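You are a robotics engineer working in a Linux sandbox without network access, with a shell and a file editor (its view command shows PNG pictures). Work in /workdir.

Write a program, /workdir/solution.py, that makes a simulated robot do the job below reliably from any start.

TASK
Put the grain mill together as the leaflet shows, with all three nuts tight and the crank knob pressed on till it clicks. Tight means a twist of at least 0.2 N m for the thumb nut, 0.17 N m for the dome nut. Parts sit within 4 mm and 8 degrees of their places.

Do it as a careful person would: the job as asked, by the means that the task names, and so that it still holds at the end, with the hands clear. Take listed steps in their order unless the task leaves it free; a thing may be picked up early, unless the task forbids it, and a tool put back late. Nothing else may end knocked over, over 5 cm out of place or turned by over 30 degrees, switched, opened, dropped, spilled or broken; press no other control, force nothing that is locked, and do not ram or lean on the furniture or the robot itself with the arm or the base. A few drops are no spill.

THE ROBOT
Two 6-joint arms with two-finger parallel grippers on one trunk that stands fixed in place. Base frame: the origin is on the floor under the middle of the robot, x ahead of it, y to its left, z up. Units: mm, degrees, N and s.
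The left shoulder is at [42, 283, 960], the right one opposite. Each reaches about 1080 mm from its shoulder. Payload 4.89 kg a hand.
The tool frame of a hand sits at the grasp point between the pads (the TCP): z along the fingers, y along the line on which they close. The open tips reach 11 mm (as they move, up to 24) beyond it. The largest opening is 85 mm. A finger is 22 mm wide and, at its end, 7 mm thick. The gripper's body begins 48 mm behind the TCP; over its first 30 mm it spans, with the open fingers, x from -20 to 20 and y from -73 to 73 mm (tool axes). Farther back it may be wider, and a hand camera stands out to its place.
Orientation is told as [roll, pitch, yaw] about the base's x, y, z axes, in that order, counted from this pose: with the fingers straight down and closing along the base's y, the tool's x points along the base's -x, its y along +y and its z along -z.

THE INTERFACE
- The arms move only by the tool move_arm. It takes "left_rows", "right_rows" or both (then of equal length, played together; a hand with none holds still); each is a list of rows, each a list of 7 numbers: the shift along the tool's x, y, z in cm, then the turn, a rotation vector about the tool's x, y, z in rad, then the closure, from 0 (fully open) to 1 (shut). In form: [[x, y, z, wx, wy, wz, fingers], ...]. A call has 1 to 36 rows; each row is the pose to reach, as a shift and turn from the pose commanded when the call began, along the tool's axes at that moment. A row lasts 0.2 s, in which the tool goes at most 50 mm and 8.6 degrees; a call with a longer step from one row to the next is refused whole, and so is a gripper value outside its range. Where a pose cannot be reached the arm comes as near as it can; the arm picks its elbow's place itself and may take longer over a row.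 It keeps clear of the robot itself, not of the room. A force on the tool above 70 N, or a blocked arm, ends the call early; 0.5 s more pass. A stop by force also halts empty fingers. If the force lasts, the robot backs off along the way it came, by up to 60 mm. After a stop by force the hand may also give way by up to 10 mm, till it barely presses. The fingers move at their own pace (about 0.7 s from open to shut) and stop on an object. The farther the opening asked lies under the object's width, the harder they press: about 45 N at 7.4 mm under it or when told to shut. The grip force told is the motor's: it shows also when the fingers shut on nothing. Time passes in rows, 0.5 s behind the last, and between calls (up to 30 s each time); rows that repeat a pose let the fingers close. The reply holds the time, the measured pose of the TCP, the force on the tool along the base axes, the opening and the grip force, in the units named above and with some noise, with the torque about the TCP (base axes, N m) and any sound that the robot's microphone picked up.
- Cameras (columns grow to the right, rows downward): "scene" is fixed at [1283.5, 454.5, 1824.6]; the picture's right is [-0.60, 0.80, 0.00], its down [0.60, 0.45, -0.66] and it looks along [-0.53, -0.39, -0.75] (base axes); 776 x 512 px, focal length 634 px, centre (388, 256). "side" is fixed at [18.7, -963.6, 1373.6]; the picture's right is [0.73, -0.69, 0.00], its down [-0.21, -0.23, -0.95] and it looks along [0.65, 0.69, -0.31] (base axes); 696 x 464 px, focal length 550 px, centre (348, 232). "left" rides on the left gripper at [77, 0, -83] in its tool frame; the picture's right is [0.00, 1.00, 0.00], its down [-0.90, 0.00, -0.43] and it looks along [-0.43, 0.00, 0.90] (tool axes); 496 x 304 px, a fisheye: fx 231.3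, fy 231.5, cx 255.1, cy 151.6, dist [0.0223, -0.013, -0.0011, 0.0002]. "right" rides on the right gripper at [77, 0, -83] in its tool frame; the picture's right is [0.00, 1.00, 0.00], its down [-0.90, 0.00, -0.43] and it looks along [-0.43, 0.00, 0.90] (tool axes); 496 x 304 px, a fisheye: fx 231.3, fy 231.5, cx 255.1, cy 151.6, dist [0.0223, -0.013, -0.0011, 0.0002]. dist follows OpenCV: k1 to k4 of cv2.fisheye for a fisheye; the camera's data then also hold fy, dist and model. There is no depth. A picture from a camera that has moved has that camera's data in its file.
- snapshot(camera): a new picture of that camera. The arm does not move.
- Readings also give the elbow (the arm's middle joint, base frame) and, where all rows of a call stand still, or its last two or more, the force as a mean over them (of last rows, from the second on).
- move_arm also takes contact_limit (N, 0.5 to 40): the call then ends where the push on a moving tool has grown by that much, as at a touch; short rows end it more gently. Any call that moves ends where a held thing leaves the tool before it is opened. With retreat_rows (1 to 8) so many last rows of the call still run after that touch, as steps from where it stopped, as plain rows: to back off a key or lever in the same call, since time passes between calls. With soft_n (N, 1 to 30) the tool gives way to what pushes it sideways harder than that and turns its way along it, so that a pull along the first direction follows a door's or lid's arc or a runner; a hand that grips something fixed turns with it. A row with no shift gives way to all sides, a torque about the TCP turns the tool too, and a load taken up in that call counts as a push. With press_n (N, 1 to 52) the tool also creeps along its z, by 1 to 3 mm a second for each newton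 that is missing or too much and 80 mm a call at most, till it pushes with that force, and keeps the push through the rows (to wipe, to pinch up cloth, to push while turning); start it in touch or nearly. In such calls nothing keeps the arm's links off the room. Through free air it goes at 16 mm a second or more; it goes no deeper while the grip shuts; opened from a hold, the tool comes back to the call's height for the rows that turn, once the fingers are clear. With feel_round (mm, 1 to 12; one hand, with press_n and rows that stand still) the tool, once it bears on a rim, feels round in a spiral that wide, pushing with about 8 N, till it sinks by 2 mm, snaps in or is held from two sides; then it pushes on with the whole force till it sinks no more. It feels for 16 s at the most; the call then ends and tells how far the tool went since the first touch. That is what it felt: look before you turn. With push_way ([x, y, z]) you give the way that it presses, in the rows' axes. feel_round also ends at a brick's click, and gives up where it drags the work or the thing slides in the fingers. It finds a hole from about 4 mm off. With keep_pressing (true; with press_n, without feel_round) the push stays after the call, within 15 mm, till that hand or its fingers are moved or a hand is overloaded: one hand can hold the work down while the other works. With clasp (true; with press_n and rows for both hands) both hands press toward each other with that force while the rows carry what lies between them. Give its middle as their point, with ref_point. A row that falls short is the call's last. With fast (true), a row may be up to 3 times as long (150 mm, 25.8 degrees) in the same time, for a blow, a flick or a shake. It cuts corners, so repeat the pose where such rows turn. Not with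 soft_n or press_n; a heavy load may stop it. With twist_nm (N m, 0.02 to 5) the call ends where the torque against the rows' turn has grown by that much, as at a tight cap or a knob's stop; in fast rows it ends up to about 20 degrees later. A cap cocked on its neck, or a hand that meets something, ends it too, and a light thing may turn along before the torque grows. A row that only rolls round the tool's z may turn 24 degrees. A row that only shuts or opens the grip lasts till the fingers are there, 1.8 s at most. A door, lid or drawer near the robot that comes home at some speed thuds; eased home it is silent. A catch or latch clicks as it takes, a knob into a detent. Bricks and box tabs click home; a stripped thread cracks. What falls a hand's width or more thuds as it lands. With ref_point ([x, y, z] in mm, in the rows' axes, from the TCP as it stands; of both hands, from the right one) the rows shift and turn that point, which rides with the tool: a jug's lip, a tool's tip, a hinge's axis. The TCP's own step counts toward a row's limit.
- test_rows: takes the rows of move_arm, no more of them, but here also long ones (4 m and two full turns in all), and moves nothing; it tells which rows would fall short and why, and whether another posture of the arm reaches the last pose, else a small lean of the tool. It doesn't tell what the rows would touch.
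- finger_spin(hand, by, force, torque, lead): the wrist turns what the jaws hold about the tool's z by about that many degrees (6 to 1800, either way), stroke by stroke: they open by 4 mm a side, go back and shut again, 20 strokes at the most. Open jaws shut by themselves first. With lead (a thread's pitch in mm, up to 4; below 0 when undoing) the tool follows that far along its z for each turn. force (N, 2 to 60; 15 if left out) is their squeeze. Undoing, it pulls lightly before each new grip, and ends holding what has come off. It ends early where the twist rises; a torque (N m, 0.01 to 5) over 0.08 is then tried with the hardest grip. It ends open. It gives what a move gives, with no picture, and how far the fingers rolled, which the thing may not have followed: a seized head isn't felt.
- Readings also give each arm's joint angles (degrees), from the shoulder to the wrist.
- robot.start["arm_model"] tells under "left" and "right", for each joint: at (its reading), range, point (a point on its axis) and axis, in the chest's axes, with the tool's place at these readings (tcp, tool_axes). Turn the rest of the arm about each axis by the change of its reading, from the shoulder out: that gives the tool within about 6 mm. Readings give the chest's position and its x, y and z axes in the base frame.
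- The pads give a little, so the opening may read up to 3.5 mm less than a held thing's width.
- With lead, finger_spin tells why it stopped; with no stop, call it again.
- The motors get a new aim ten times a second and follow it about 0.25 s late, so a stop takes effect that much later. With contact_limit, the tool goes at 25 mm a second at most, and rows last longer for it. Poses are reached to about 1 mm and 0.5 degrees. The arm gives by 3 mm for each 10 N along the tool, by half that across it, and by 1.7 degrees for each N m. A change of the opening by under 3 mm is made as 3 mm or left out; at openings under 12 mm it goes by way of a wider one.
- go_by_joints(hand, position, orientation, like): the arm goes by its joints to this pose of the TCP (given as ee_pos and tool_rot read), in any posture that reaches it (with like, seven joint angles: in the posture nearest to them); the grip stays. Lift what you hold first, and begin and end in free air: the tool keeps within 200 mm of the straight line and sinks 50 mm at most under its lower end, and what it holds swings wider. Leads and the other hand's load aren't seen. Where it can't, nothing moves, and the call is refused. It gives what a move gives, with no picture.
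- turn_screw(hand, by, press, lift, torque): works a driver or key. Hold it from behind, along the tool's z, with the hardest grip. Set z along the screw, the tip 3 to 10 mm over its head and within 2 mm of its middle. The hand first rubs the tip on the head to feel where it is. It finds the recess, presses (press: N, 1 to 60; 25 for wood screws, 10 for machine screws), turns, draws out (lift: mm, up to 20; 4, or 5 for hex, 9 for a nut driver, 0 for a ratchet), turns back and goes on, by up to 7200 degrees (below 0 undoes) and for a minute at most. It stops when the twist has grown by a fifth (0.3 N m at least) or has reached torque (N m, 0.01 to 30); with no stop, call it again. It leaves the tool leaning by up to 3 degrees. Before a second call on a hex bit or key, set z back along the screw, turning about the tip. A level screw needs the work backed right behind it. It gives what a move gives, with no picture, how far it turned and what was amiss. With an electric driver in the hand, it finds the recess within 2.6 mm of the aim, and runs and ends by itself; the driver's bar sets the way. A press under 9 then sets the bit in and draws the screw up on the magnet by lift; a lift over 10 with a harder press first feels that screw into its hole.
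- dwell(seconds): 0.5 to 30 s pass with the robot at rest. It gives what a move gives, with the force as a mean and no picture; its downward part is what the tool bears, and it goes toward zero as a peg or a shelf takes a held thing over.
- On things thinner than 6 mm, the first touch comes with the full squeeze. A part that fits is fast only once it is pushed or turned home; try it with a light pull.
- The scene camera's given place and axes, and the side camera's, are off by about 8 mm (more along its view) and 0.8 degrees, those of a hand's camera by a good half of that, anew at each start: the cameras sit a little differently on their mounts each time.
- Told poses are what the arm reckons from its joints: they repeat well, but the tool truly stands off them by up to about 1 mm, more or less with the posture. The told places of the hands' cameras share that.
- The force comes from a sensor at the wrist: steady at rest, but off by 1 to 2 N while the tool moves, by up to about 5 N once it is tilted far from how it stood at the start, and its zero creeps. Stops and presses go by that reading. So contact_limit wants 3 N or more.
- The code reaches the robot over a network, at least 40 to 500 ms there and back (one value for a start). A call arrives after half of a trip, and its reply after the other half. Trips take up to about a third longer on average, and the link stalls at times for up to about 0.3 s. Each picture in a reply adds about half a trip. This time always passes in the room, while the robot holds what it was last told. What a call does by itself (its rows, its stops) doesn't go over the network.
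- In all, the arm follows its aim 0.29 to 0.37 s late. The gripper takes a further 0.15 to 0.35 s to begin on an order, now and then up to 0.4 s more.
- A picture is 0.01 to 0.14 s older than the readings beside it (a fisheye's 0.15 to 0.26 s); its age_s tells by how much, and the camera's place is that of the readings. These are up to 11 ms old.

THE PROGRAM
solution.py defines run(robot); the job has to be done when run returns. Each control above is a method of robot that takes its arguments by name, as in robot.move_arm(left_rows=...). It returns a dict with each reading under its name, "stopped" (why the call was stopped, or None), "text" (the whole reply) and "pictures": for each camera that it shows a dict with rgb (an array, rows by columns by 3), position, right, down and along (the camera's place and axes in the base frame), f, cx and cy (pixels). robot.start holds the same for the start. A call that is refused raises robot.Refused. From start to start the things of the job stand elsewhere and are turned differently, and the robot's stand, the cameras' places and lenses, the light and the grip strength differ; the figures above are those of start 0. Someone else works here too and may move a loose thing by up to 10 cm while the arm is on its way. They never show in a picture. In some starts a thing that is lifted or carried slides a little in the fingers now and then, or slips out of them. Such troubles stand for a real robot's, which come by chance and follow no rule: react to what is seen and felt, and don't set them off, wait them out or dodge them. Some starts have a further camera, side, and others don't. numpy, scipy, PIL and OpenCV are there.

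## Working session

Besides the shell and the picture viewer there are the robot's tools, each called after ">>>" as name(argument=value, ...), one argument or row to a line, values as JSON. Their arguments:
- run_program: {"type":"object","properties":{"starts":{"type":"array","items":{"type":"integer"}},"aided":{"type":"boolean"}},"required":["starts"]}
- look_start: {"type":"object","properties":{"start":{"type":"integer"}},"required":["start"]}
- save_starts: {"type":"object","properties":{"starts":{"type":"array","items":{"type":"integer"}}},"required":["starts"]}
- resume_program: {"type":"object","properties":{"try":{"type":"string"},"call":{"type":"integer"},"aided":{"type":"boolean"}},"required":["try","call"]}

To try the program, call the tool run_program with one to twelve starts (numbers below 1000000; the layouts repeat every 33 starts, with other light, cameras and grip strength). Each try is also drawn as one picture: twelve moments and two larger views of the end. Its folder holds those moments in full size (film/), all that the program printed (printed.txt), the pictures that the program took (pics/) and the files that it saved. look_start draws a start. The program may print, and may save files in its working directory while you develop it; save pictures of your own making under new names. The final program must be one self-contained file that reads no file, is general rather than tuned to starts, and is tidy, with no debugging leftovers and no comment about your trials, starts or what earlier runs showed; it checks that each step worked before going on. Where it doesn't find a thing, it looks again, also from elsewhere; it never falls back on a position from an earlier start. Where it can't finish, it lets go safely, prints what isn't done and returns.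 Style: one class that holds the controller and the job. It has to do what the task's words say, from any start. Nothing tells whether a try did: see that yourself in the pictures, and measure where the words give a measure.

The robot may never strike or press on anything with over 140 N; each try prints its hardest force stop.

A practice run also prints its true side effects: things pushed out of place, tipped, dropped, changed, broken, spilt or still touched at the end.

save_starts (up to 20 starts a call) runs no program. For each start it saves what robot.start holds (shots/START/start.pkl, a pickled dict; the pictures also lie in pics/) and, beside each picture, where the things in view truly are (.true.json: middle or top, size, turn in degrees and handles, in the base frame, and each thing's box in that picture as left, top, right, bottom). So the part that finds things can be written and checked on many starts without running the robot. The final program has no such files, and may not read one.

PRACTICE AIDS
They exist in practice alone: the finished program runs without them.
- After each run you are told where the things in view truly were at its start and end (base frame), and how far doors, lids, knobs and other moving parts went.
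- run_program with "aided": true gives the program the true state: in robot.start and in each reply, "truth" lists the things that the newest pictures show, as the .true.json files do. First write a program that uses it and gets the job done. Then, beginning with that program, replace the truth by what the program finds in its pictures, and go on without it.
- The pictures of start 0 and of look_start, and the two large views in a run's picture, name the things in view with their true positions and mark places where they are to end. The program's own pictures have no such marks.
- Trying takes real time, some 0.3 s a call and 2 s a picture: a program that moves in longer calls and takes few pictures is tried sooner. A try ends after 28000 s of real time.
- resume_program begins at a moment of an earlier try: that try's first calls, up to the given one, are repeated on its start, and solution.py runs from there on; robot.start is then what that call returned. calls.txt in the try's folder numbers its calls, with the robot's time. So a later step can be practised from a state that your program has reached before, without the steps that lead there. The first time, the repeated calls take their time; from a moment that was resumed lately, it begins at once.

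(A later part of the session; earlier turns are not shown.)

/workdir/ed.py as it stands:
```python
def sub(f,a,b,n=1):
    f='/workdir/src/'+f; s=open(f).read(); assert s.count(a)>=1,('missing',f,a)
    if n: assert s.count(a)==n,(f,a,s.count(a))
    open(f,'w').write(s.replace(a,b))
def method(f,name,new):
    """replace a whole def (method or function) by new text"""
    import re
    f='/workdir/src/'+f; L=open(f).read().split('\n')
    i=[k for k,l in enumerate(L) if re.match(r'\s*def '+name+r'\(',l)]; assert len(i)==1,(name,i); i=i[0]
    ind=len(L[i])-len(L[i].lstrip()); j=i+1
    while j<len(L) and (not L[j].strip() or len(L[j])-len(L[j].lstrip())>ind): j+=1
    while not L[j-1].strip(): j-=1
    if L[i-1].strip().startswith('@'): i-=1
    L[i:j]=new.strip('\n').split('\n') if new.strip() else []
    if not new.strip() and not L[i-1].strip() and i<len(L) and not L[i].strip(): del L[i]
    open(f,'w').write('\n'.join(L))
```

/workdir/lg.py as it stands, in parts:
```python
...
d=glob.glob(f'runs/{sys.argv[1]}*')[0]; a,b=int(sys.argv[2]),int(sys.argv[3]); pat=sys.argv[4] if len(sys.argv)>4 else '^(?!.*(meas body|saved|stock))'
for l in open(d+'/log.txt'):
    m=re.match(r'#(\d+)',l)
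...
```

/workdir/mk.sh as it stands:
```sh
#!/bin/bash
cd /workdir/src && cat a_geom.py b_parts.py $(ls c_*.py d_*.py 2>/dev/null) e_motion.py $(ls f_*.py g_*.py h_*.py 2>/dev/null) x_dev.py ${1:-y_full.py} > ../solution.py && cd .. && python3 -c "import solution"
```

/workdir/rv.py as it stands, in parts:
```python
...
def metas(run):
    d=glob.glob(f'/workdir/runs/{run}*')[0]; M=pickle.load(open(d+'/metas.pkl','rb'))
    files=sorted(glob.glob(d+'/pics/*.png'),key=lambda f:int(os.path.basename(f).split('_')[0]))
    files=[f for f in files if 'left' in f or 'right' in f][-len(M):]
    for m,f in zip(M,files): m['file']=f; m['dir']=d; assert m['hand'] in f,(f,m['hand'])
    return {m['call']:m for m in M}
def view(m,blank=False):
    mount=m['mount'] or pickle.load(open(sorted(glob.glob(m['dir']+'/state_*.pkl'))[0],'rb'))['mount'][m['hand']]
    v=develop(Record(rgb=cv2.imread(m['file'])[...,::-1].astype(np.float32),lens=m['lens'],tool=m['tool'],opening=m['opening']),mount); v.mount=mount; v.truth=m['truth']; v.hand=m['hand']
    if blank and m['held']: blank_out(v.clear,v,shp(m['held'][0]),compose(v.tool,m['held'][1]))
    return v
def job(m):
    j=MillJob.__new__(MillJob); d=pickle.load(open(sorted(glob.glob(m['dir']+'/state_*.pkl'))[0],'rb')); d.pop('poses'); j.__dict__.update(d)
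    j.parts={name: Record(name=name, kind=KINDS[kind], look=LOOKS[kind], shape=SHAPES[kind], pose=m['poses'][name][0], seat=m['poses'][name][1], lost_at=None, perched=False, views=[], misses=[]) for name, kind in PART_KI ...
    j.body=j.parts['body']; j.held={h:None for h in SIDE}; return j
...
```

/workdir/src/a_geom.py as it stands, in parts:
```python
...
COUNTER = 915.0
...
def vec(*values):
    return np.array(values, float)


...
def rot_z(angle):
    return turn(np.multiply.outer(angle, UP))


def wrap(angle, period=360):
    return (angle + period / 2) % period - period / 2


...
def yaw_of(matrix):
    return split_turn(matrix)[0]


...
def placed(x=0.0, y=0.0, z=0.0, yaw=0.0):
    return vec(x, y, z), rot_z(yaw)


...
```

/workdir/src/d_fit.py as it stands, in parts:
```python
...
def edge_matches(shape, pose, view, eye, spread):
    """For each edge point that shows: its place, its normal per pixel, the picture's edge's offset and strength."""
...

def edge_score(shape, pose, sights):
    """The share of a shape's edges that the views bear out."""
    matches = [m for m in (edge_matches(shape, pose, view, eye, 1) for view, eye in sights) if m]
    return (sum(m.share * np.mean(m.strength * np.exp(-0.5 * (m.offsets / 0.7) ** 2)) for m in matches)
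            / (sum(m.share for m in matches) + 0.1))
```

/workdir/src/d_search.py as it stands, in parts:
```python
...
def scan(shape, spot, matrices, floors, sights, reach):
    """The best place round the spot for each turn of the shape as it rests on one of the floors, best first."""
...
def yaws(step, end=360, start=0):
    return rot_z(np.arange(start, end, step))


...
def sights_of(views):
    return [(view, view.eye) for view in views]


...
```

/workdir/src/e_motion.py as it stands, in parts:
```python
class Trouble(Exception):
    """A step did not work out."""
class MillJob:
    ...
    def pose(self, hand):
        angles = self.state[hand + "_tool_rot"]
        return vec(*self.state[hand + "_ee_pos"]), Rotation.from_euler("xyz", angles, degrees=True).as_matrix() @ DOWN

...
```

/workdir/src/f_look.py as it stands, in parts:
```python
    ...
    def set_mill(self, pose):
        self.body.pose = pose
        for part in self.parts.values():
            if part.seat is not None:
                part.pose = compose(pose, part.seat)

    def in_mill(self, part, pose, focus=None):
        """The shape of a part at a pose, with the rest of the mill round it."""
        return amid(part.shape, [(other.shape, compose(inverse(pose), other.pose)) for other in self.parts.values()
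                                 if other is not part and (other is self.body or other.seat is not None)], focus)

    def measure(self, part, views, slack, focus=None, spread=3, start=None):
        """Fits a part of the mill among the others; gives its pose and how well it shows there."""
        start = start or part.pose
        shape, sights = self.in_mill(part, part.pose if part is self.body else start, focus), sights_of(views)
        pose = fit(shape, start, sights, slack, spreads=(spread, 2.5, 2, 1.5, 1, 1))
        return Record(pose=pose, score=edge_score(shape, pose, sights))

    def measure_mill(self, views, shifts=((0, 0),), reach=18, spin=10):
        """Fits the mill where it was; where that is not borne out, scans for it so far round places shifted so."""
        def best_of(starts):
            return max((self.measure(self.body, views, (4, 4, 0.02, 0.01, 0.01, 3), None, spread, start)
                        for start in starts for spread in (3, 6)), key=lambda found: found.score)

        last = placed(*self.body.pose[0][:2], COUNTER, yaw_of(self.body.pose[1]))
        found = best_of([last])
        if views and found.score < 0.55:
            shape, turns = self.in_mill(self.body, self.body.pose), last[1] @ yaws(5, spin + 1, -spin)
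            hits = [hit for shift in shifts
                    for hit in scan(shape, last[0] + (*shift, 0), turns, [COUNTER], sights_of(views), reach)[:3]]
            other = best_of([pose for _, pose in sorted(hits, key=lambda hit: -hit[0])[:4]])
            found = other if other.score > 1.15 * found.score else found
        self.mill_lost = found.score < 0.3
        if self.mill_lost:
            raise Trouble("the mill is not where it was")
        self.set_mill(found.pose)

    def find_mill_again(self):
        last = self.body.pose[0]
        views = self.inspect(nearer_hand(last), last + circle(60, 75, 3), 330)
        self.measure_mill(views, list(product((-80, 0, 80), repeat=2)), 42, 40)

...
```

```bash
cd /workdir && cat mock.py mall.sh
```

```text
import pickle,sys,time,traceback
import solution as S
from solution import *
F={**pickle.load(open('found0.pkl','rb')),**pickle.load(open('found1.pkl','rb'))}
T0=pickle.load(open('truth0.pkl','rb'))
start0=pickle.load(open('shots/0/start.pkl','rb'))
S.fit=lambda shape,pose,*a,**k: pose
S.edge_score=lambda *a: .6
S.paint_score=lambda *a: .5
S.refit=lambda look,pose,*a,**k: Record(pose=pose,score=.5)
S.print=lambda *a:0
class Refused(Exception): pass
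class Robot:
    Refused=Refused
    def __init__(s):
        s.start=dict(start0); s.P={h:(vec(*start0[h+'_ee_pos']),DOWN) for h in SIDE}; s.op={h:85.3 for h in SIDE}; s.t=0; s.n=0; s.worst={}; s.turned=0
    def dwell(s,**a): return s.last
    def move_arm(s,**a):
        j=s.job; stopped=None; s.n+=1; text=''
        for h in SIDE:
            rows=a.get(h+'_rows')
            if rows is None: continue
            rows=np.array(rows,float); assert 1<=len(rows)<=36,len(rows)
            poses=compose(s.P[h],(rows[:,:3]*10,turn(np.degrees(rows[:,3:6]))))
            allp=np.vstack([s.P[h][0],poses[0]]); allm=np.concatenate([[s.P[h][1]],poses[1]])
            st=turn_of(np.swapaxes(allm[:-1],1,2)@allm[1:]); pure=abs(st[:,:2]).max(1)<.01
            if np.linalg.norm(np.diff(allp,axis=0),axis=1).max()>50 or (np.linalg.norm(st,axis=1)>np.where(pure,24,8.6)).any(): raise Refused('long row '+traceback.extract_stack()[-4].name)
            where=next(f.name for f in traceback.extract_stack()[::-1] if f.name not in('move_arm','command','play','glide','shift','travel','settle','park','inspect','<genexpr>'))
            m=reach_margin(h,poses).min()
            if m<-4: s.worst[f'reach:{where}:{j.what}']=round(m)
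            if j.body.pose is not None and where not in('descend','grasp','come_onto','stroke','roll','touch_top','set_jaws','press','carry_mill','move','push_tray_home','aim_at_seat'):
                c,r=hand_balls(h,poses,j.tool_balls(h)); g=gaps(j.blocks(),c,r).min(1)
                if g.min()<min(0,g[0]-1,g[-1]-1): s.worst[f'hit:{where}:{j.what}']=round(g.min())
            s.P[h]=(poses[0][-1],poses[1][-1]); n=len(rows)
            if where=='touch_top' and 'contact_limit' in a: stopped='force'; s.P[h]=raised(s.P[h],6)
            if 'twist_nm' in a:
                s.turned+=1
                if a['twist_nm']<.2 and s.turned>6 or 'press_n' in a: stopped='torque'; s.turned=0
            if 'press_n' in a: text='heard: snap'
            want=85.3*(1-rows[-1,6])
            if rows[-1,6]<1 or where=='touch_top': s.op[h]=want
            elif where=='stroke': s.op[h]=25
            elif where=='set_jaws':
                up=traceback.extract_stack()[-4].name; s.op[h]={'grasp':s.width,'carry_mill':8,'set_crank':24}.get(up,0)
            elif not j.held[h] and where not in('roll','carry_mill'): s.op[h]=0
        s.t+=n*.2+1
        r=dict(start0,stopped=stopped,text=text,time_s=s.t)
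        for h in SIDE:
            r[h+'_ee_pos']=s.P[h][0].tolist(); r[h+'_tool_rot']=Rotation.from_matrix(s.P[h][1]@DOWN).as_euler('xyz',degrees=True).tolist(); r[h+'_opening']=s.op[h]
        s.last=r; return r
    width=0
class Mock(MillJob):
    what=''; pics=0
    def take_stock(s):
        f=F[s.st]; s.mount={h:EYE for h in SIDE}; s.plans=[]
        for n,p in f.items():
            if n in s.parts: s.parts[n].pose=p
            else: s.fixtures[n]=p
        s.parts['crank'].pose=compose(f['crank'],placed(-45))
        t=[x for x in T0[s.st%33] if x['name']=='mill body'][0]; s.body.pose=(f['body'][0],rot_z(t['yaw']))
        for n,p in s.parts.items():
            if p.pose is None: p.pose=(f['small board'][0]+[-60,-150,0],np.eye(3)); s.plans.append('missing '+n)
        s.parts['spindle'].pose=s.keyed(s.parts['spindle'],s.parts['spindle'].pose)
    def look(s,h): s.pics+=1; s.robot.t+=.7; return Record(eye=compose(s.pose(h),EYE))
    def confirm(s,part,hand):
        part.views=s.inspect(hand,[point_of(part.pose,part.shape.centre)]*2,125+.8*part.shape.size,part.views,without=[part.name])
        if len(part.views)<2: s.robot.worst['views:'+part.name]=len(part.views)
        return True
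    def look_at(s,part,*a,**k):
        v=super().look_at(part,*a,**k)
        if len(v)<2: s.robot.worst['seatviews:'+part.name]=len(v)
        return v
    def measure_spin(s,part,*a): s.seat(part,placed(*part.seat[0],yaw_of(part.seat[1])))
    def press_tight(s,*a): super().press_tight(*a); return 1
    def still_there(s,plan): s.look(plan.hand); return True
    def is_caught(s,hand,shake): return True
    def reach_for(s,step,planner):
        p=super().reach_for(step,planner)
        if not p: return p
        s.robot.width=p.grip.width
        if planner.__name__=='plan_move': s.plans.append(f'SHIFT{r1(p.goal[0]-s.fixtures["small board"][0],0)}w{p.grip.width}t{slant(p.goal[1]):.0f}')
        if p.score<-14 or planner.__name__=='plan_move': s.plans.append(f"{step.name[:7]}:{p.hand[0]}{p.score:.0f}/t{slant(compose(p.start,p.grip.pose)[1]@DOWN):.0f}")
        return p
    def descend(s,hand,goal,gates,lowest):
        return super().descend(hand,goal,gates,s.held[hand].drop if lowest!=-4 else 0)
    def carry_mill(s,goal):
        s.plans.append(f'MOVE{r1(goal[0][:2]-s.body.pose[0][:2],0)}{wrap(yaw_of(goal[1])-yaw_of(s.body.pose[1])):.0f}'); super().carry_mill(goal)
    def attempt(s,action,*a):
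        s.what=(a[0] if a else action.__name__)
        try: action(*a)
        except (Trouble,Refused) as e:
            s.plans.append(f'!!{s.what}: {e} @'+'>'.join(f.name for f in traceback.extract_tb(e.__traceback__)[2:-1]))
            pickle.dump({k:v for k,v in s.__dict__.items() if k!='robot'},open(f'/tmp/fail_{s.st%33}_{s.what[:5]}.pkl','wb'))
            if 'grip' in str(e) and s.what in STEPS:
                part=s.parts[s.what]; seat=compose(inverse(s.body.pose),s.seat_of(STEPS[s.what])); s.seat(part,seat)
            else: raise Trouble('x')
S.darkness=lambda view,pose: .3 if abs(wrap(yaw_of(pose[1])-yaw_of(J.body.pose[1])))<5 else 1
for st in [] if __name__!='__main__' else eval(sys.argv[1]) if len(sys.argv)>1 else sorted(F):
    if st not in F: continue
    r=Robot(); J=j=Mock(r); r.job=j; j.st=st; t=time.process_time()
    try: j.run()
    except Exception: traceback.print_exc(limit=-3)
    print(st%33,f'cpu{time.process_time()-t:.0f} t{r.t:.0f} n{r.n} p{j.pics}',*j.plans,r.worst,flush=True)
export OMP_NUM_THREADS=1; rm -f /tmp/fail_*; (python3 mock.py 'range(33,66,2)' > o0.txt 2>&1 &  python3 mock.py 'range(34,66,2)' > o1.txt 2>&1; wait); cat o0.txt o1.txt | sort -n
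```

```bash
cd /workdir && cat rv.py; grep -n "def amid" -A32 src/c_shape.py; grep -n "def outline" -A40 src/c_shape.py | head -70; grep -n "def scan" -A30 src/d_search.py; grep -n "def tip_reach" -A5 src/a_geom.py
```

```text
"""views of a run, with the job's state as it was"""
import pickle,glob,sys,os
from dv import *
import solution
sys.modules['<run_path>']=solution
def metas(run):
    d=glob.glob(f'/workdir/runs/{run}*')[0]; M=pickle.load(open(d+'/metas.pkl','rb'))
    files=sorted(glob.glob(d+'/pics/*.png'),key=lambda f:int(os.path.basename(f).split('_')[0]))
    files=[f for f in files if 'left' in f or 'right' in f][-len(M):]
    for m,f in zip(M,files): m['file']=f; m['dir']=d; assert m['hand'] in f,(f,m['hand'])
    return {m['call']:m for m in M}
def view(m,blank=False):
    mount=m['mount'] or pickle.load(open(sorted(glob.glob(m['dir']+'/state_*.pkl'))[0],'rb'))['mount'][m['hand']]
    v=develop(Record(rgb=cv2.imread(m['file'])[...,::-1].astype(np.float32),lens=m['lens'],tool=m['tool'],opening=m['opening']),mount); v.mount=mount; v.truth=m['truth']; v.hand=m['hand']
    if blank and m['held']: blank_out(v.clear,v,shp(m['held'][0]),compose(v.tool,m['held'][1]))
    return v
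def job(m):
    j=MillJob.__new__(MillJob); d=pickle.load(open(sorted(glob.glob(m['dir']+'/state_*.pkl'))[0],'rb')); d.pop('poses'); j.__dict__.update(d)
    j.parts={name: Record(name=name, kind=KINDS[kind], look=LOOKS[kind], shape=SHAPES[kind], pose=m['poses'][name][0], seat=m['poses'][name][1], lost_at=None, perched=False, views=[], misses=[]) for name, kind in PART_KINDS.items()}
    j.body=j.parts['body']; j.held={h:None for h in SIDE}; return j
def draw(v,items,scale=1):
    im=cv2.resize(np.ascontiguousarray(v.rgb[...,::-1].astype(np.uint8)),None,fx=scale,fy=scale,interpolation=cv2.INTER_CUBIC)
    for (shape,pose),col in zip(items,[(0,255,0),(255,0,255),(0,255,255)]*9):
        p,d,s=outline(shape,seen_from(pose,v.eye[0])[None])
        for x,y in (to_pixels(v.lens,v.eye,carried(pose,p[s]))+.5)*scale: cv2.circle(im,(int(x),int(y)),1,col,-1)
    return im
109:def amid(shape, others, focus=None):
110-    """A shape that others (shape, pose in its frame) partly hide; a focus (point, radius) limits what counts of it."""
111-    screens = [Record(**{**vars(piece), "frame": compose(pose, piece.frame)}) for other, pose in others for piece in other.pieces]
112-    return Record(**{**vars(shape), "screens": [*shape.pieces, *screens], "focus": focus})
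113-
114-
115-def hidden(shape, points, eyes):
116-    """Which points are screened off; a row of points for each eye, all in the shape's frame."""
117-    covered = np.zeros(points.shape[:2], bool)
118-    ways = eyes[:, None] - points
119-    for piece in (piece for piece in shape.screens if piece.profile is None):
120-        height = seen_from(piece.frame, points) @ piece.normals.T - piece.offsets
121-        rate = ways @ piece.frame[1] @ piece.normals.T + 1e-9
122-        covered |= np.where(rate < 0, -height / rate, 0).max(-1) < np.where(rate > 0, -height / rate, 1).min(-1)
123-    for piece in (piece for piece in shape.screens if piece.profile is not None):
124-        (x, y, z), (dx, dy, dz) = (np.moveaxis(a, -1, 0)[..., None]
125-                                   for a in (seen_from(piece.frame, points), unit(ways) @ piece.frame[1]))
126-        (r0, z0), (run, rise), (out, up) = (a.T for a in piece.cones)
127-        level = out * r0 + up * (z0 - z)
128-        a = out ** 2 * (dx * dx + dy * dy) - (up * dz) ** 2 + 1e-12
129-        b = out ** 2 * (x * dx + y * dy) + level * up * dz
130-        root = np.sqrt(np.maximum(b * b - a * (out ** 2 * (x * x + y * y) - level ** 2), 0))
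131-        for far in ((-b - root) / a, (-b + root) / a):
132-            r, h = np.sqrt((x + far * dx) ** 2 + (y + far * dy) ** 2) - r0, z + far * dz - z0
133-            along = (r * run + h * rise) / (run ** 2 + rise ** 2)
134-            covered |= ((far > 0) & (abs(along - 0.5) <= 0.5) & (abs(r * out + h * up) < 0.02)).any(-1)
135-    return covered
136-
137-
138-def outline(shape, eyes):
139-    """Edge and silhouette points for each eye (in the shape's frame): places, directions, whether they show."""
140-    edges = [np.broadcast_to(shape.edges, (len(eyes),) + shape.edges.shape)]
141-    real = [np.ones(edges[0].shape[:2], bool)]
138:def outline(shape, eyes):
139-    """Edge and silhouette points for each eye (in the shape's frame): places, directions, whether they show."""
140-    edges = [np.broadcast_to(shape.edges, (len(eyes),) + shape.edges.shape)]
141-    real = [np.ones(edges[0].shape[:2], bool)]
142-    for piece in (piece for piece in shape.pieces if piece.profile is not None):
143-        x, y, z = seen_from(piece.frame, eyes).T[..., None]
144-        radius, height, out, up = piece.flanks.T
145-        cosine = (radius - up / out * (z - height)) / (np.hypot(x, y) + 1e-6)
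146-        for sign in (-1, 1):
147-            angle = np.arctan2(y, x) + sign * np.arccos(np.clip(cosine, -1, 1))
148-            spokes = np.stack([np.cos(angle), np.sin(angle), 0 * angle], -1)
149-            flank = np.stack([radius[:, None] * spokes + np.outer(height, UP), np.outer(out, UP) - up[:, None] * spokes,
150-                              out[:, None] * spokes + np.outer(up, UP)], 2) @ piece.frame[1].T
151-            flank[:, :, 0] += piece.frame[0]
152-            edges.append(flank)
153-            real.append(abs(cosine) < 0.95)
154-    points, directions, outward = np.moveaxis(np.concatenate(edges, 1), 2, 0)
155-    shown = np.concatenate(real, 1) & (abs((unit(eyes[:, None] - points) * directions).sum(-1)) < 0.96)
156-    if shape.focus:
157-        shown &= np.linalg.norm(points - shape.focus[0], axis=-1) < shape.focus[1]
158-    return points, directions, shown & ~hidden(shape, points + 0.3 * outward, eyes)
159-
160-
161-def tube(paint, inner, outer, height, **options):
162-    return turned(paint, (inner, 0), (outer, 0), (outer, height), (inner, height), **options)
163-
164-
165-def post(x):
166-    return tube("steel", 0, 4, 122, at=(x, 0, 75))
167-
168-
169-SHAPES = {
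170-    "body": new_shape(8, slab("wood", (-75, -75, 54), (75, 75, 75)), slab("wood", (-75, -75, 0), (75, 75, 10)),
171-                      slab("wood", (-75, -75, 10), (-50, 75, 54)), slab("wood", (50, -75, 10), (75, 75, 54)),
172-                      slab("wood", (-50, 55, 10), (50, 75, 54)), post(-POST), post(POST),
173-                      marks=[edge_ring(4.5, 75, (0, 1), 3)]),
174-    "bed stone": new_shape(4, tube("grey stone", 12.7, 35, 19.8)),
175-    "spring": new_shape(2, tube("steel", 9, 11.6, 20, lines=[(11.6, z) for z in np.arange(2.3, 18, 2.2)])),
176-    "runner stone": new_shape(4, tube("pale stone", 0, 35.1, 22), marks=[edge_square(5.25, 22, 2), edge_ring(12, 22, (0, 1), 4)]),
177-    "spindle": new_shape(4, turned("steel", (0, 0), (5, 0), (5, 163), (3.3, 163), (3.3, 177), (0, 177))),
178-    "feed cone": new_shape(2, turned("black", (5, 0), (14.8, 0), (14.8, 7), (9.1, 21.8), (5, 21.8))),
122:def scan(shape, spot, matrices, floors, sights, reach):
123-    """The best place round the spot for each turn of the shape as it rests on one of the floors, best first."""
124-    step = np.clip(shape.size / 20, 2, 6)
125-    offsets = step * np.arange(-(reach // step), reach // step + 1)
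126-    shifts = np.stack(np.meshgrid(offsets, offsets, vec(*floors) - floors[0]), -1).reshape(-1, 3).astype(np.float32)
127-    origins = spot - matrices @ shape.centre
128-    origins[:, 2] = floors[0] - (matrices[:, 2] @ shape.cloud.T).min(1)
129-    edges, paints = np.zeros((2, len(matrices), len(shifts)))
130-
131-    def spread_out(view, eye, points, chosen):
132-        turns, picks = np.nonzero(chosen & (np.cumsum(chosen, 1) % (chosen.sum(1, keepdims=True) // 50 + 1) == 0))
133-        places = origins[turns] + apply(matrices[turns], points[turns, picks])
134-        pixels = to_pixels(view.lens, eye, places)
135-        slopes = np.stack([to_pixels(view.lens, eye, places + axis) - pixels for axis in np.eye(3)], 1)
136-        share = turns == np.arange(len(matrices))[:, None]
137-        table = pixels[:, None].astype(np.float32) + shifts @ slopes.astype(np.float32)
138-        return turns, picks, slopes, table, (share / (share.sum(1, keepdims=True) + 3)).astype(np.float32)
139-
140-    for view, eye in sights:
141-        eyes = apply(np.swapaxes(matrices, 1, 2), eye[0] - origins)
142-        points, directions, shown = outline(shape, eyes)
143-        turns, picks, slopes, table, share = spread_out(view, eye, points, shown)
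144-        du, dv = unit(np.einsum("ni,nij->nj", apply(matrices[turns], directions[turns, picks]), slopes)).T
145-        sigma = 0.45 * step * view.lens.focal[0] / np.linalg.norm(eye[0] - spot)
146-        grain = sample(soft_grain(view, round(2 * sigma + 0.5) / 2), table)
147-        edges += (share * (du * du - dv * dv)) @ grain[..., 0] + (share * 2 * du * dv) @ grain[..., 1]
148-        points = np.broadcast_to(shape.skin[:, 0], (len(eyes), len(shape.skin), 3))
149-        turns, picks, slopes, table, share = spread_out(view, eye, points, lit_skin(shape, matrices, eyes))
150-        for paint in set(shape.paints[picks]):
151-            own = shape.paints[picks] == paint
152-            paints += share[:, own] @ sample(paint_map(view, paint), table[own], cv2.INTER_NEAREST)
154:def tip_reach(opening):
155-    """How far the fingertips stand beyond the TCP."""
156-    return np.sqrt(57.15 ** 2 - (opening / 2 - 5.6) ** 2) - 32.5
157-
158-
159-def closure_for(opening):
```

```bash
cd /workdir && cat > /tmp/e1.py <<'EOF'
from ed import *
method('d_fit.py','edge_score','''
def edge_score(shape, pose, sights):
    """The share of a shape's edges that the views bear out."""
    matches = [m for m in (edge_matches(shape, pose, view, eye, 1) for view, eye in sights) if m]
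    return (sum(m.share * np.mean(m.strength * np.exp(-0.5 * (m.offsets / 0.7) ** 2)) for m in matches)
            / (sum(m.share for m in matches) + 0.1))


def edges_in_view(shape, pose, sights):
    return sum(len(m.points) for m in (edge_matches(shape, pose, view, eye, 1) for view, eye in sights) if m)
''')
method('f_look.py','measure_mill','''
    def measure_mill(self, views, shifts=((0, 0),), reach=18, spin=10):
        """Fits the mill where it was; where that is not borne out, scans for it so far round places shifted so."""
        def worth(found):
            return found.score * min(edges_in_view(shape, found.pose, sights) / 40, 1)

        shape, sights = self.in_mill(self.body, self.body.pose), sights_of(views)
        last = placed(*self.body.pose[0][:2], COUNTER, yaw_of(self.body.pose[1]))
        if edges_in_view(shape, last, sights) < 40 and not self.mill_lost:
            return
        found = self.measure(self.body, views, (1.5, 1.5, 0.02, 0.01, 0.01, 1), start=last)
        if views and found.score < 0.5:
            turns = last[1] @ yaws(5, spin + 1, -spin)
            hits = [hit for shift in shifts for hit in scan(shape, last[0] + (*shift, 0), turns, [COUNTER], sights, reach)[:3]]
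            starts = [last] + [pose for _, pose in sorted(hits, key=lambda hit: -hit[0])[:4]]
            other = max((self.measure(self.body, views, (4, 4, 0.02, 0.01, 0.01, 3), None, spread, start)
                         for start in starts for spread in (3, 6)), key=worth)
            found = other if worth(other) > max(1.3 * found.score, 0.36) else found
        self.mill_lost = found.score < 0.27
        if self.mill_lost:
            raise Trouble("the mill is not where it was")
        self.set_mill(found.pose)
''')
EOF
python3 /tmp/e1.py 2>&1 || (cp /tmp/e1.py . && python3 e1.py); ./mk.sh
cat > mm3.py <<'EOF'
from rv import *
import time
rng=np.random.default_rng(0)
for run in sys.argv[1:]:
    M=metas(run); calls=sorted(M); d=M[calls[0]]['dir']
    # calls at which measure_mill ran: from the log
    import re
    ev=[]
    for l in open(d+'/log.txt'):
        m=re.match(r'#(\d+) t\d+\s+meas body\s+(\d+) ',l)
        if m and (int(m[1]),int(m[2])) not in ev: ev.append((int(m[1]),int(m[2])))
    last=None
    for c,n in ev:
        cs=[k for k in calls if k<=c][-n:]
        for k in calls:
            if k<=c and 'body' in M[k]['truth']: last=M[k]['truth']['body']
        m=M[cs[-1]]
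        if m['piece']<3: continue
        vs=[view(M[k],True) for k in cs]
        out=[]
        for off in (0,4,10):
            j=job(m); j.mill_lost=False; p0=j.body.pose
            a=rng.uniform(0,6.28); j.set_mill((p0[0]+off*vec(np.cos(a),np.sin(a),0),p0[1]@rot_z(off*.3*rng.choice([-1,1]))))
            cnt=edges_in_view(j.in_mill(j.body,j.body.pose),j.body.pose,sights_of(vs))
            try:
                j.measure_mill(vs); e=np.linalg.norm(j.body.pose[0][:2]-last['centre'][:2]); out.append(f'{e:.1f}/{wrap(yaw_of(j.body.pose[1])-last["yaw"]):.0f}')
                if off==0: e0=e; sc=edge_score(j.in_mill(j.body,j.body.pose),j.body.pose,sights_of(vs)); c0=cnt
            except Trouble:
                out.append('LOST'); e=99
                if off==0: e0=99; sc=0; c0=cnt
            out[-1]+='*' if e>2.5 else ''
        if any('*' in o for o in out) or sc<.45: print(run[-2:],c,'p',m['piece'],m['held'] and m['held'][0],n,'cnt',c0,f'{sc:.2f}',*out,flush=True)
    print(run,len(ev))
EOF
export OMP_NUM_THREADS=1; (python3 mm3.py 033_start66 033_start69 > o0.txt 2>&1 & python3 mm3.py 033_start68 033_start76 > o1.txt 2>&1; wait); cat o0.txt o1.txt
```

```text
66 122 p 6 None 2 cnt 351 0.72 1.2/1 1.2/1 3.4/2*
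66 177 p 9 hopper 1 cnt 45 0.61 0.8/0 0.7/0 9.1/-3*
66 205 p 10 bridge 1 cnt 4 0.16 0.8/1 4.8/2* 10.3/4*
66 233 p 10 bridge 1 cnt 4 0.21 1.2/1 3.8/2* 9.6/-2*
66 235 p 10 bridge 2 cnt 51 0.57 6.0/-0* 6.1/-0* 8.4/1*
66 244 p 10 bridge 1 cnt 4 0.03 6.0/-0* 10.0/-1* 14.3/3*
66 272 p 10 bridge 1 cnt 4 0.25 1.3/1 3.7/2* 11.3/-2*
66 274 p 10 bridge 2 cnt 55 0.55 0.9/-0 10.0/-1* 0.8/-0
66 301 p 10 bridge 1 cnt 0 0.00 2.1/1 4.0/-1* 11.3/4*
66 356 p 11 None 2 cnt 28 0.64 1.0/0 4.9/-1* 9.2/-3*
66 367 p 12 second thumb nut 1 cnt 22 0.41 1.4/0 4.1/1* 8.6/3*
66 382 p 12 None 1 cnt 26 0.35 2.0/1 5.1/-0* 11.0/-2*
66 416 p 13 None 2 cnt 35 0.60 0.2/1 4.2/2* 10.2/-2*
66 470 p 14 bushing 1 cnt 9 0.25 1.8/0 3.0/-1* 11.7/-3*
66 472 p 14 bushing 2 cnt 40 0.56 1.6/1 3.4/-1* 8.5/4*
66 492 p 15 collar 1 cnt 33 0.70 1.4/1 4.9/-1* 9.2/-2*
66 511 p 16 crank 1 cnt 19 0.66 1.8/1 5.5/-1* 8.2/4*
66 530 p 17 dome nut 1 cnt 9 0.66 2.2/1 5.4/2* 11.8/-2*
66 541 p 17 None 2 cnt 36 0.66 2.2/1 6.0/2* 12.0/4*
66 588 p 17 None 2 cnt 35 0.59 1.5/0 2.6/2* 1.7/0
66 615 p 18 knob 1 cnt 42 0.54 2.8/0* 2.8/0* 3.1/0*
66 623 p 18 None 2 cnt 138 0.58 2.3/0 2.5/-0* 3.9/2*
66 634 p 19 None 1 cnt 33 0.66 1.3/1 3.2/2* 8.7/4*
66 648 p 20 None 2 cnt 272 0.61 2.0/1 2.0/1 2.6/-0*
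033_start66 73
69 78 p 4 spring 1 cnt 23 0.32 0.5/-0 3.7/-1* 10.0/-3*
69 231 p 10 bridge 1 cnt 6 0.27 0.7/-0 4.2/1* 9.7/-3*
69 316 p 12 None 1 cnt 35 0.77 1.0/0 5.0/2* 9.0/-3*
69 372 p 13 None 2 cnt 33 0.62 1.2/-0 3.8/1* 11.2/3*
69 385 p 14 bushing 1 cnt 19 0.57 1.0/-0 4.9/-2* 10.8/-3*
69 406 p 15 collar 1 cnt 27 0.63 1.1/-0 4.4/-2* 9.1/3*
69 429 p 16 crank 1 cnt 11 0.73 0.7/-0 4.4/-2* 9.7/-3*
69 431 p 16 crank 2 cnt 27 0.86 0.3/-0 3.7/1* 10.2/-3*
69 449 p 17 dome nut 1 cnt 27 0.69 1.1/-0 4.9/1* 10.5/-3*
69 500 p 17 None 2 cnt 120 0.77 0.6/-0 0.6/-0 7.9/-0*
69 504 p 17 None 2 cnt 67 0.76 0.7/-1 0.7/-1 11.7/-0*
69 526 p 18 None 1 cnt 134 0.79 1.5/-0 1.5/-0 9.7/-1*
033_start69 63
68 196 p 9 hopper 1 cnt 44 0.62 1.3/-1 1.3/-1 9.4/-3*
68 224 p 10 bridge 1 cnt 6 0.26 1.0/-0 4.9/1* 10.5/3*
68 226 p 10 bridge 2 cnt 60 0.60 0.4/-0 4.7/-1* 0.4/-0
68 297 p 12 second thumb nut 1 cnt 40 0.65 1.6/-1 1.7/-1 9.5/3*
68 299 p 12 second thumb nut 2 cnt 97 0.65 1.3/-1 0.4/-1 10.1/-1*
68 311 p 12 None 1 cnt 36 0.71 0.7/0 4.7/2* 10.4/3*
68 358 p 13 None 2 cnt 35 0.65 0.8/-0 4.0/-2* 1.5/-0
68 427 p 14 bushing 1 cnt 22 0.53 0.5/-0 4.4/-1* 9.7/3*
68 449 p 15 collar 1 cnt 16 0.60 0.6/-0 3.5/-1* 10.4/-3*
68 469 p 16 crank 1 cnt 4 0.51 0.5/-0 3.7/-2* 10.3/-3*
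68 490 p 16 crank 1 cnt 4 0.48 0.5/-1 4.0/1* 10.4/2*
68 492 p 16 crank 2 cnt 11 0.68 0.7/-1 4.0/-2* 10.3/2*
68 498 p 16 None 2 cnt 40 0.76 1.2/-0 1.2/-0 9.3/-3*
68 510 p 17 dome nut 1 cnt 13 0.30 1.2/-0 5.2/-2* 10.9/3*
68 512 p 17 dome nut 2 cnt 118 0.62 1.0/-1 0.9/-0 3.9/-2*
68 521 p 17 None 2 cnt 31 0.54 1.0/-1 3.9/-2* 10.2/-4*
68 528 p 17 None 1 cnt 34 0.41 0.9/-0 3.8/1* 9.7/3*
68 566 p 17 None 2 cnt 34 0.70 0.6/-0 3.9/1* 10.1/-3*
68 592 p 18 None 1 cnt 133 0.75 1.9/-1 1.8/-0 9.4/0*
68 600 p 19 None 1 cnt 48 0.79 0.7/-1 0.6/-1 3.2/-3*
033_start68 66
76 75 p 4 spring 2 cnt 204 0.74 0.4/0 3.0/0* 0.4/0
76 205 p 10 bridge 1 cnt 6 0.14 0.6/0 3.5/-1* 10.0/-3*
76 207 p 10 bridge 2 cnt 59 0.68 0.5/-0 0.6/-0 16.5/1*
76 259 p 11 None 2 cnt 31 0.75 0.8/-0 4.5/1* 10.8/3*
76 270 p 12 second thumb nut 1 cnt 24 0.43 0.9/-0 4.1/1* 9.5/-3*
76 284 p 12 None 1 cnt 26 0.36 0.7/-0 4.7/-1* 10.6/-3*
76 355 p 14 bushing 1 cnt 11 0.41 0.4/-0 4.3/1* 9.7/-3*
76 357 p 14 bushing 2 cnt 52 0.60 1.0/-0 1.2/-1 14.7/1*
76 366 p 14 None 2 cnt 66 0.88 0.3/0 0.3/0 6.0/-0*
76 377 p 15 collar 1 cnt 33 0.80 0.3/0 4.1/1* 9.9/-3*
76 396 p 16 crank 1 cnt 30 0.76 0.2/0 3.9/-1* 9.8/3*
76 398 p 16 crank 2 cnt 56 0.86 0.2/-0 0.2/-0 12.9/0*
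76 415 p 17 dome nut 1 cnt 9 0.54 0.3/-0 3.8/1* 9.9/3*
76 417 p 17 dome nut 2 cnt 102 0.73 0.4/-0 1.5/1 4.7/-0*
76 427 p 17 None 2 cnt 36 0.73 0.4/-0 4.2/-1* 0.7/-0
76 474 p 17 None 2 cnt 57 0.83 0.5/0 0.5/0 10.1/-3*
76 485 p 18 knob 1 cnt 37 0.49 0.5/0 4.0/-1* 10.5/-3*
76 505 p 19 None 1 cnt 34 0.78 0.7/-0 4.7/-1* 10.4/-3*
76 519 p 20 None 2 cnt 289 0.76 0.5/-0 0.6/-0 7.7/-0*
033_start76 63
```

```bash
cd /workdir && python3 - <<'EOF'
from ed import *
sub('f_look.py','if views and found.score < 0.5:','if views and found.score < 0.62:')
sub('f_look.py','max(1.3 * found.score, 0.36)','max(1.22 * found.score, 0.36)')
EOF
./mk.sh; sed -i "s/if any('\*' in o for o in out) or sc<.45:/if c0>=40 and any('*' in o for o in out) or '*' in out[0]:/" mm3.py
export OMP_NUM_THREADS=1; (python3 mm3.py 033_start66 033_start69 > o0.txt 2>&1 & python3 mm3.py 033_start68 033_start76 > o1.txt 2>&1; wait); cat o0.txt o1.txt
```

```text
66 177 p 9 hopper 1 cnt 45 0.61 0.8/0 0.7/0 9.1/-3*
66 235 p 10 bridge 2 cnt 51 0.57 6.0/-0* 6.1/-0* 8.4/1*
66 244 p 10 bridge 1 cnt 4 0.03 6.0/-0* 10.0/-1* 14.3/3*
66 274 p 10 bridge 2 cnt 55 0.55 0.9/-0 10.0/-1* 0.8/-0
66 472 p 14 bushing 2 cnt 40 0.56 1.6/1 3.4/-1* 8.5/4*
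66 615 p 18 knob 1 cnt 42 0.54 2.8/0* 2.8/0* 3.1/0*
66 623 p 18 None 2 cnt 138 0.58 2.3/0 2.5/-0* 2.3/1
66 648 p 20 None 2 cnt 272 0.61 2.0/1 2.0/1 2.6/-0*
033_start66 73
033_start69 63
68 196 p 9 hopper 1 cnt 44 0.62 1.3/-1 1.3/-1 9.4/-3*
68 226 p 10 bridge 2 cnt 60 0.60 0.4/-0 4.7/-1* 0.4/-0
68 297 p 12 second thumb nut 1 cnt 40 0.65 1.6/-1 1.7/-1 9.5/3*
68 299 p 12 second thumb nut 2 cnt 97 0.65 1.3/-1 0.4/-1 10.1/-1*
68 498 p 16 None 2 cnt 40 0.76 1.2/-0 1.2/-0 9.3/-3*
033_start68 66
76 207 p 10 bridge 2 cnt 59 0.68 0.5/-0 0.6/-0 16.5/1*
76 357 p 14 bushing 2 cnt 52 0.60 1.0/-0 1.2/-1 14.7/1*
76 474 p 17 None 2 cnt 57 0.83 0.5/0 0.5/0 10.1/-3*
033_start76 63
```

```bash
cd /workdir && for s in 66 68 69 76; do grep -E "==|meas .* focus" runs/033_start$s/log.txt | awk '{ if ($3=="==") printf "| %s: ", $4; else { for(i=1;i<=NF;i++) if ($i=="focus") printf "%s ", $(i+2) } } END {print ""}'; done
```

```text
| 0: | 1: | 2: | 3: 0.73 0.71 | 4: 0.57 0.62 | 5: 0.72 0.74 | 6: 0.63 0.68 | 7: 0.36 0.34 | 8: 0.69 0.75 | 9: 0.58 0.64 | 10: 0.34 0.53 0.35 0.58 0.43 0.37 | 11: 0.48 0.48 | 12: 0.28 0.40 | 13: | 14: 0.39 0.42 | 15: 0.42 0.44 | 16: 0.36 0.36 | 17: 0.40 0.43 | 18: 0.45 0.47 | 19: | 20: 
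| 0: | 1: | 2: | 3: 0.78 0.76 | 4: 0.60 0.49 | 5: 0.73 0.77 | 6: 0.64 0.64 | 7: 0.40 0.40 | 8: 0.69 0.76 | 9: 0.61 0.59 | 10: 0.42 0.59 | 11: 0.36 0.35 | 12: 0.46 0.38 | 13: | 14: 0.40 0.40 | 15: 0.35 0.37 | 16: 0.55 0.53 | 17: 0.54 0.58 | 18: 0.45 0.52 | 19: | 20: 
| 0: | 1: | 2: | 3: 0.77 0.80 | 4: 0.65 0.61 | 5: 0.75 0.79 | 6: 0.70 0.70 | 7: 0.38 0.38 | 8: 0.72 0.78 | 9: 0.60 0.66 | 10: 0.48 0.71 | 11: 0.53 0.52 | 12: 0.52 0.52 | 13: | 14: 0.31 0.37 | 15: 0.44 0.47 | 16: 0.35 0.36 | 17: 0.40 0.40 | 18: 0.51 0.59 | 19: | 20: 
| 0: | 1: | 2: | 3: 0.73 0.76 | 4: 0.72 0.72 | 5: 0.73 0.78 | 6: 0.59 0.68 | 7: 0.57 0.57 | 8: 0.66 0.71 | 9: 0.55 0.59 | 10: 0.60 0.68 | 11: 0.49 0.49 | 12: 0.54 0.52 | 13: | 14: 0.44 0.37 | 15: 0.61 0.53 | 16: 0.35 0.36 | 17: 0.53 0.53 | 18: 0.00 0.60 | 19: | 20: 
```

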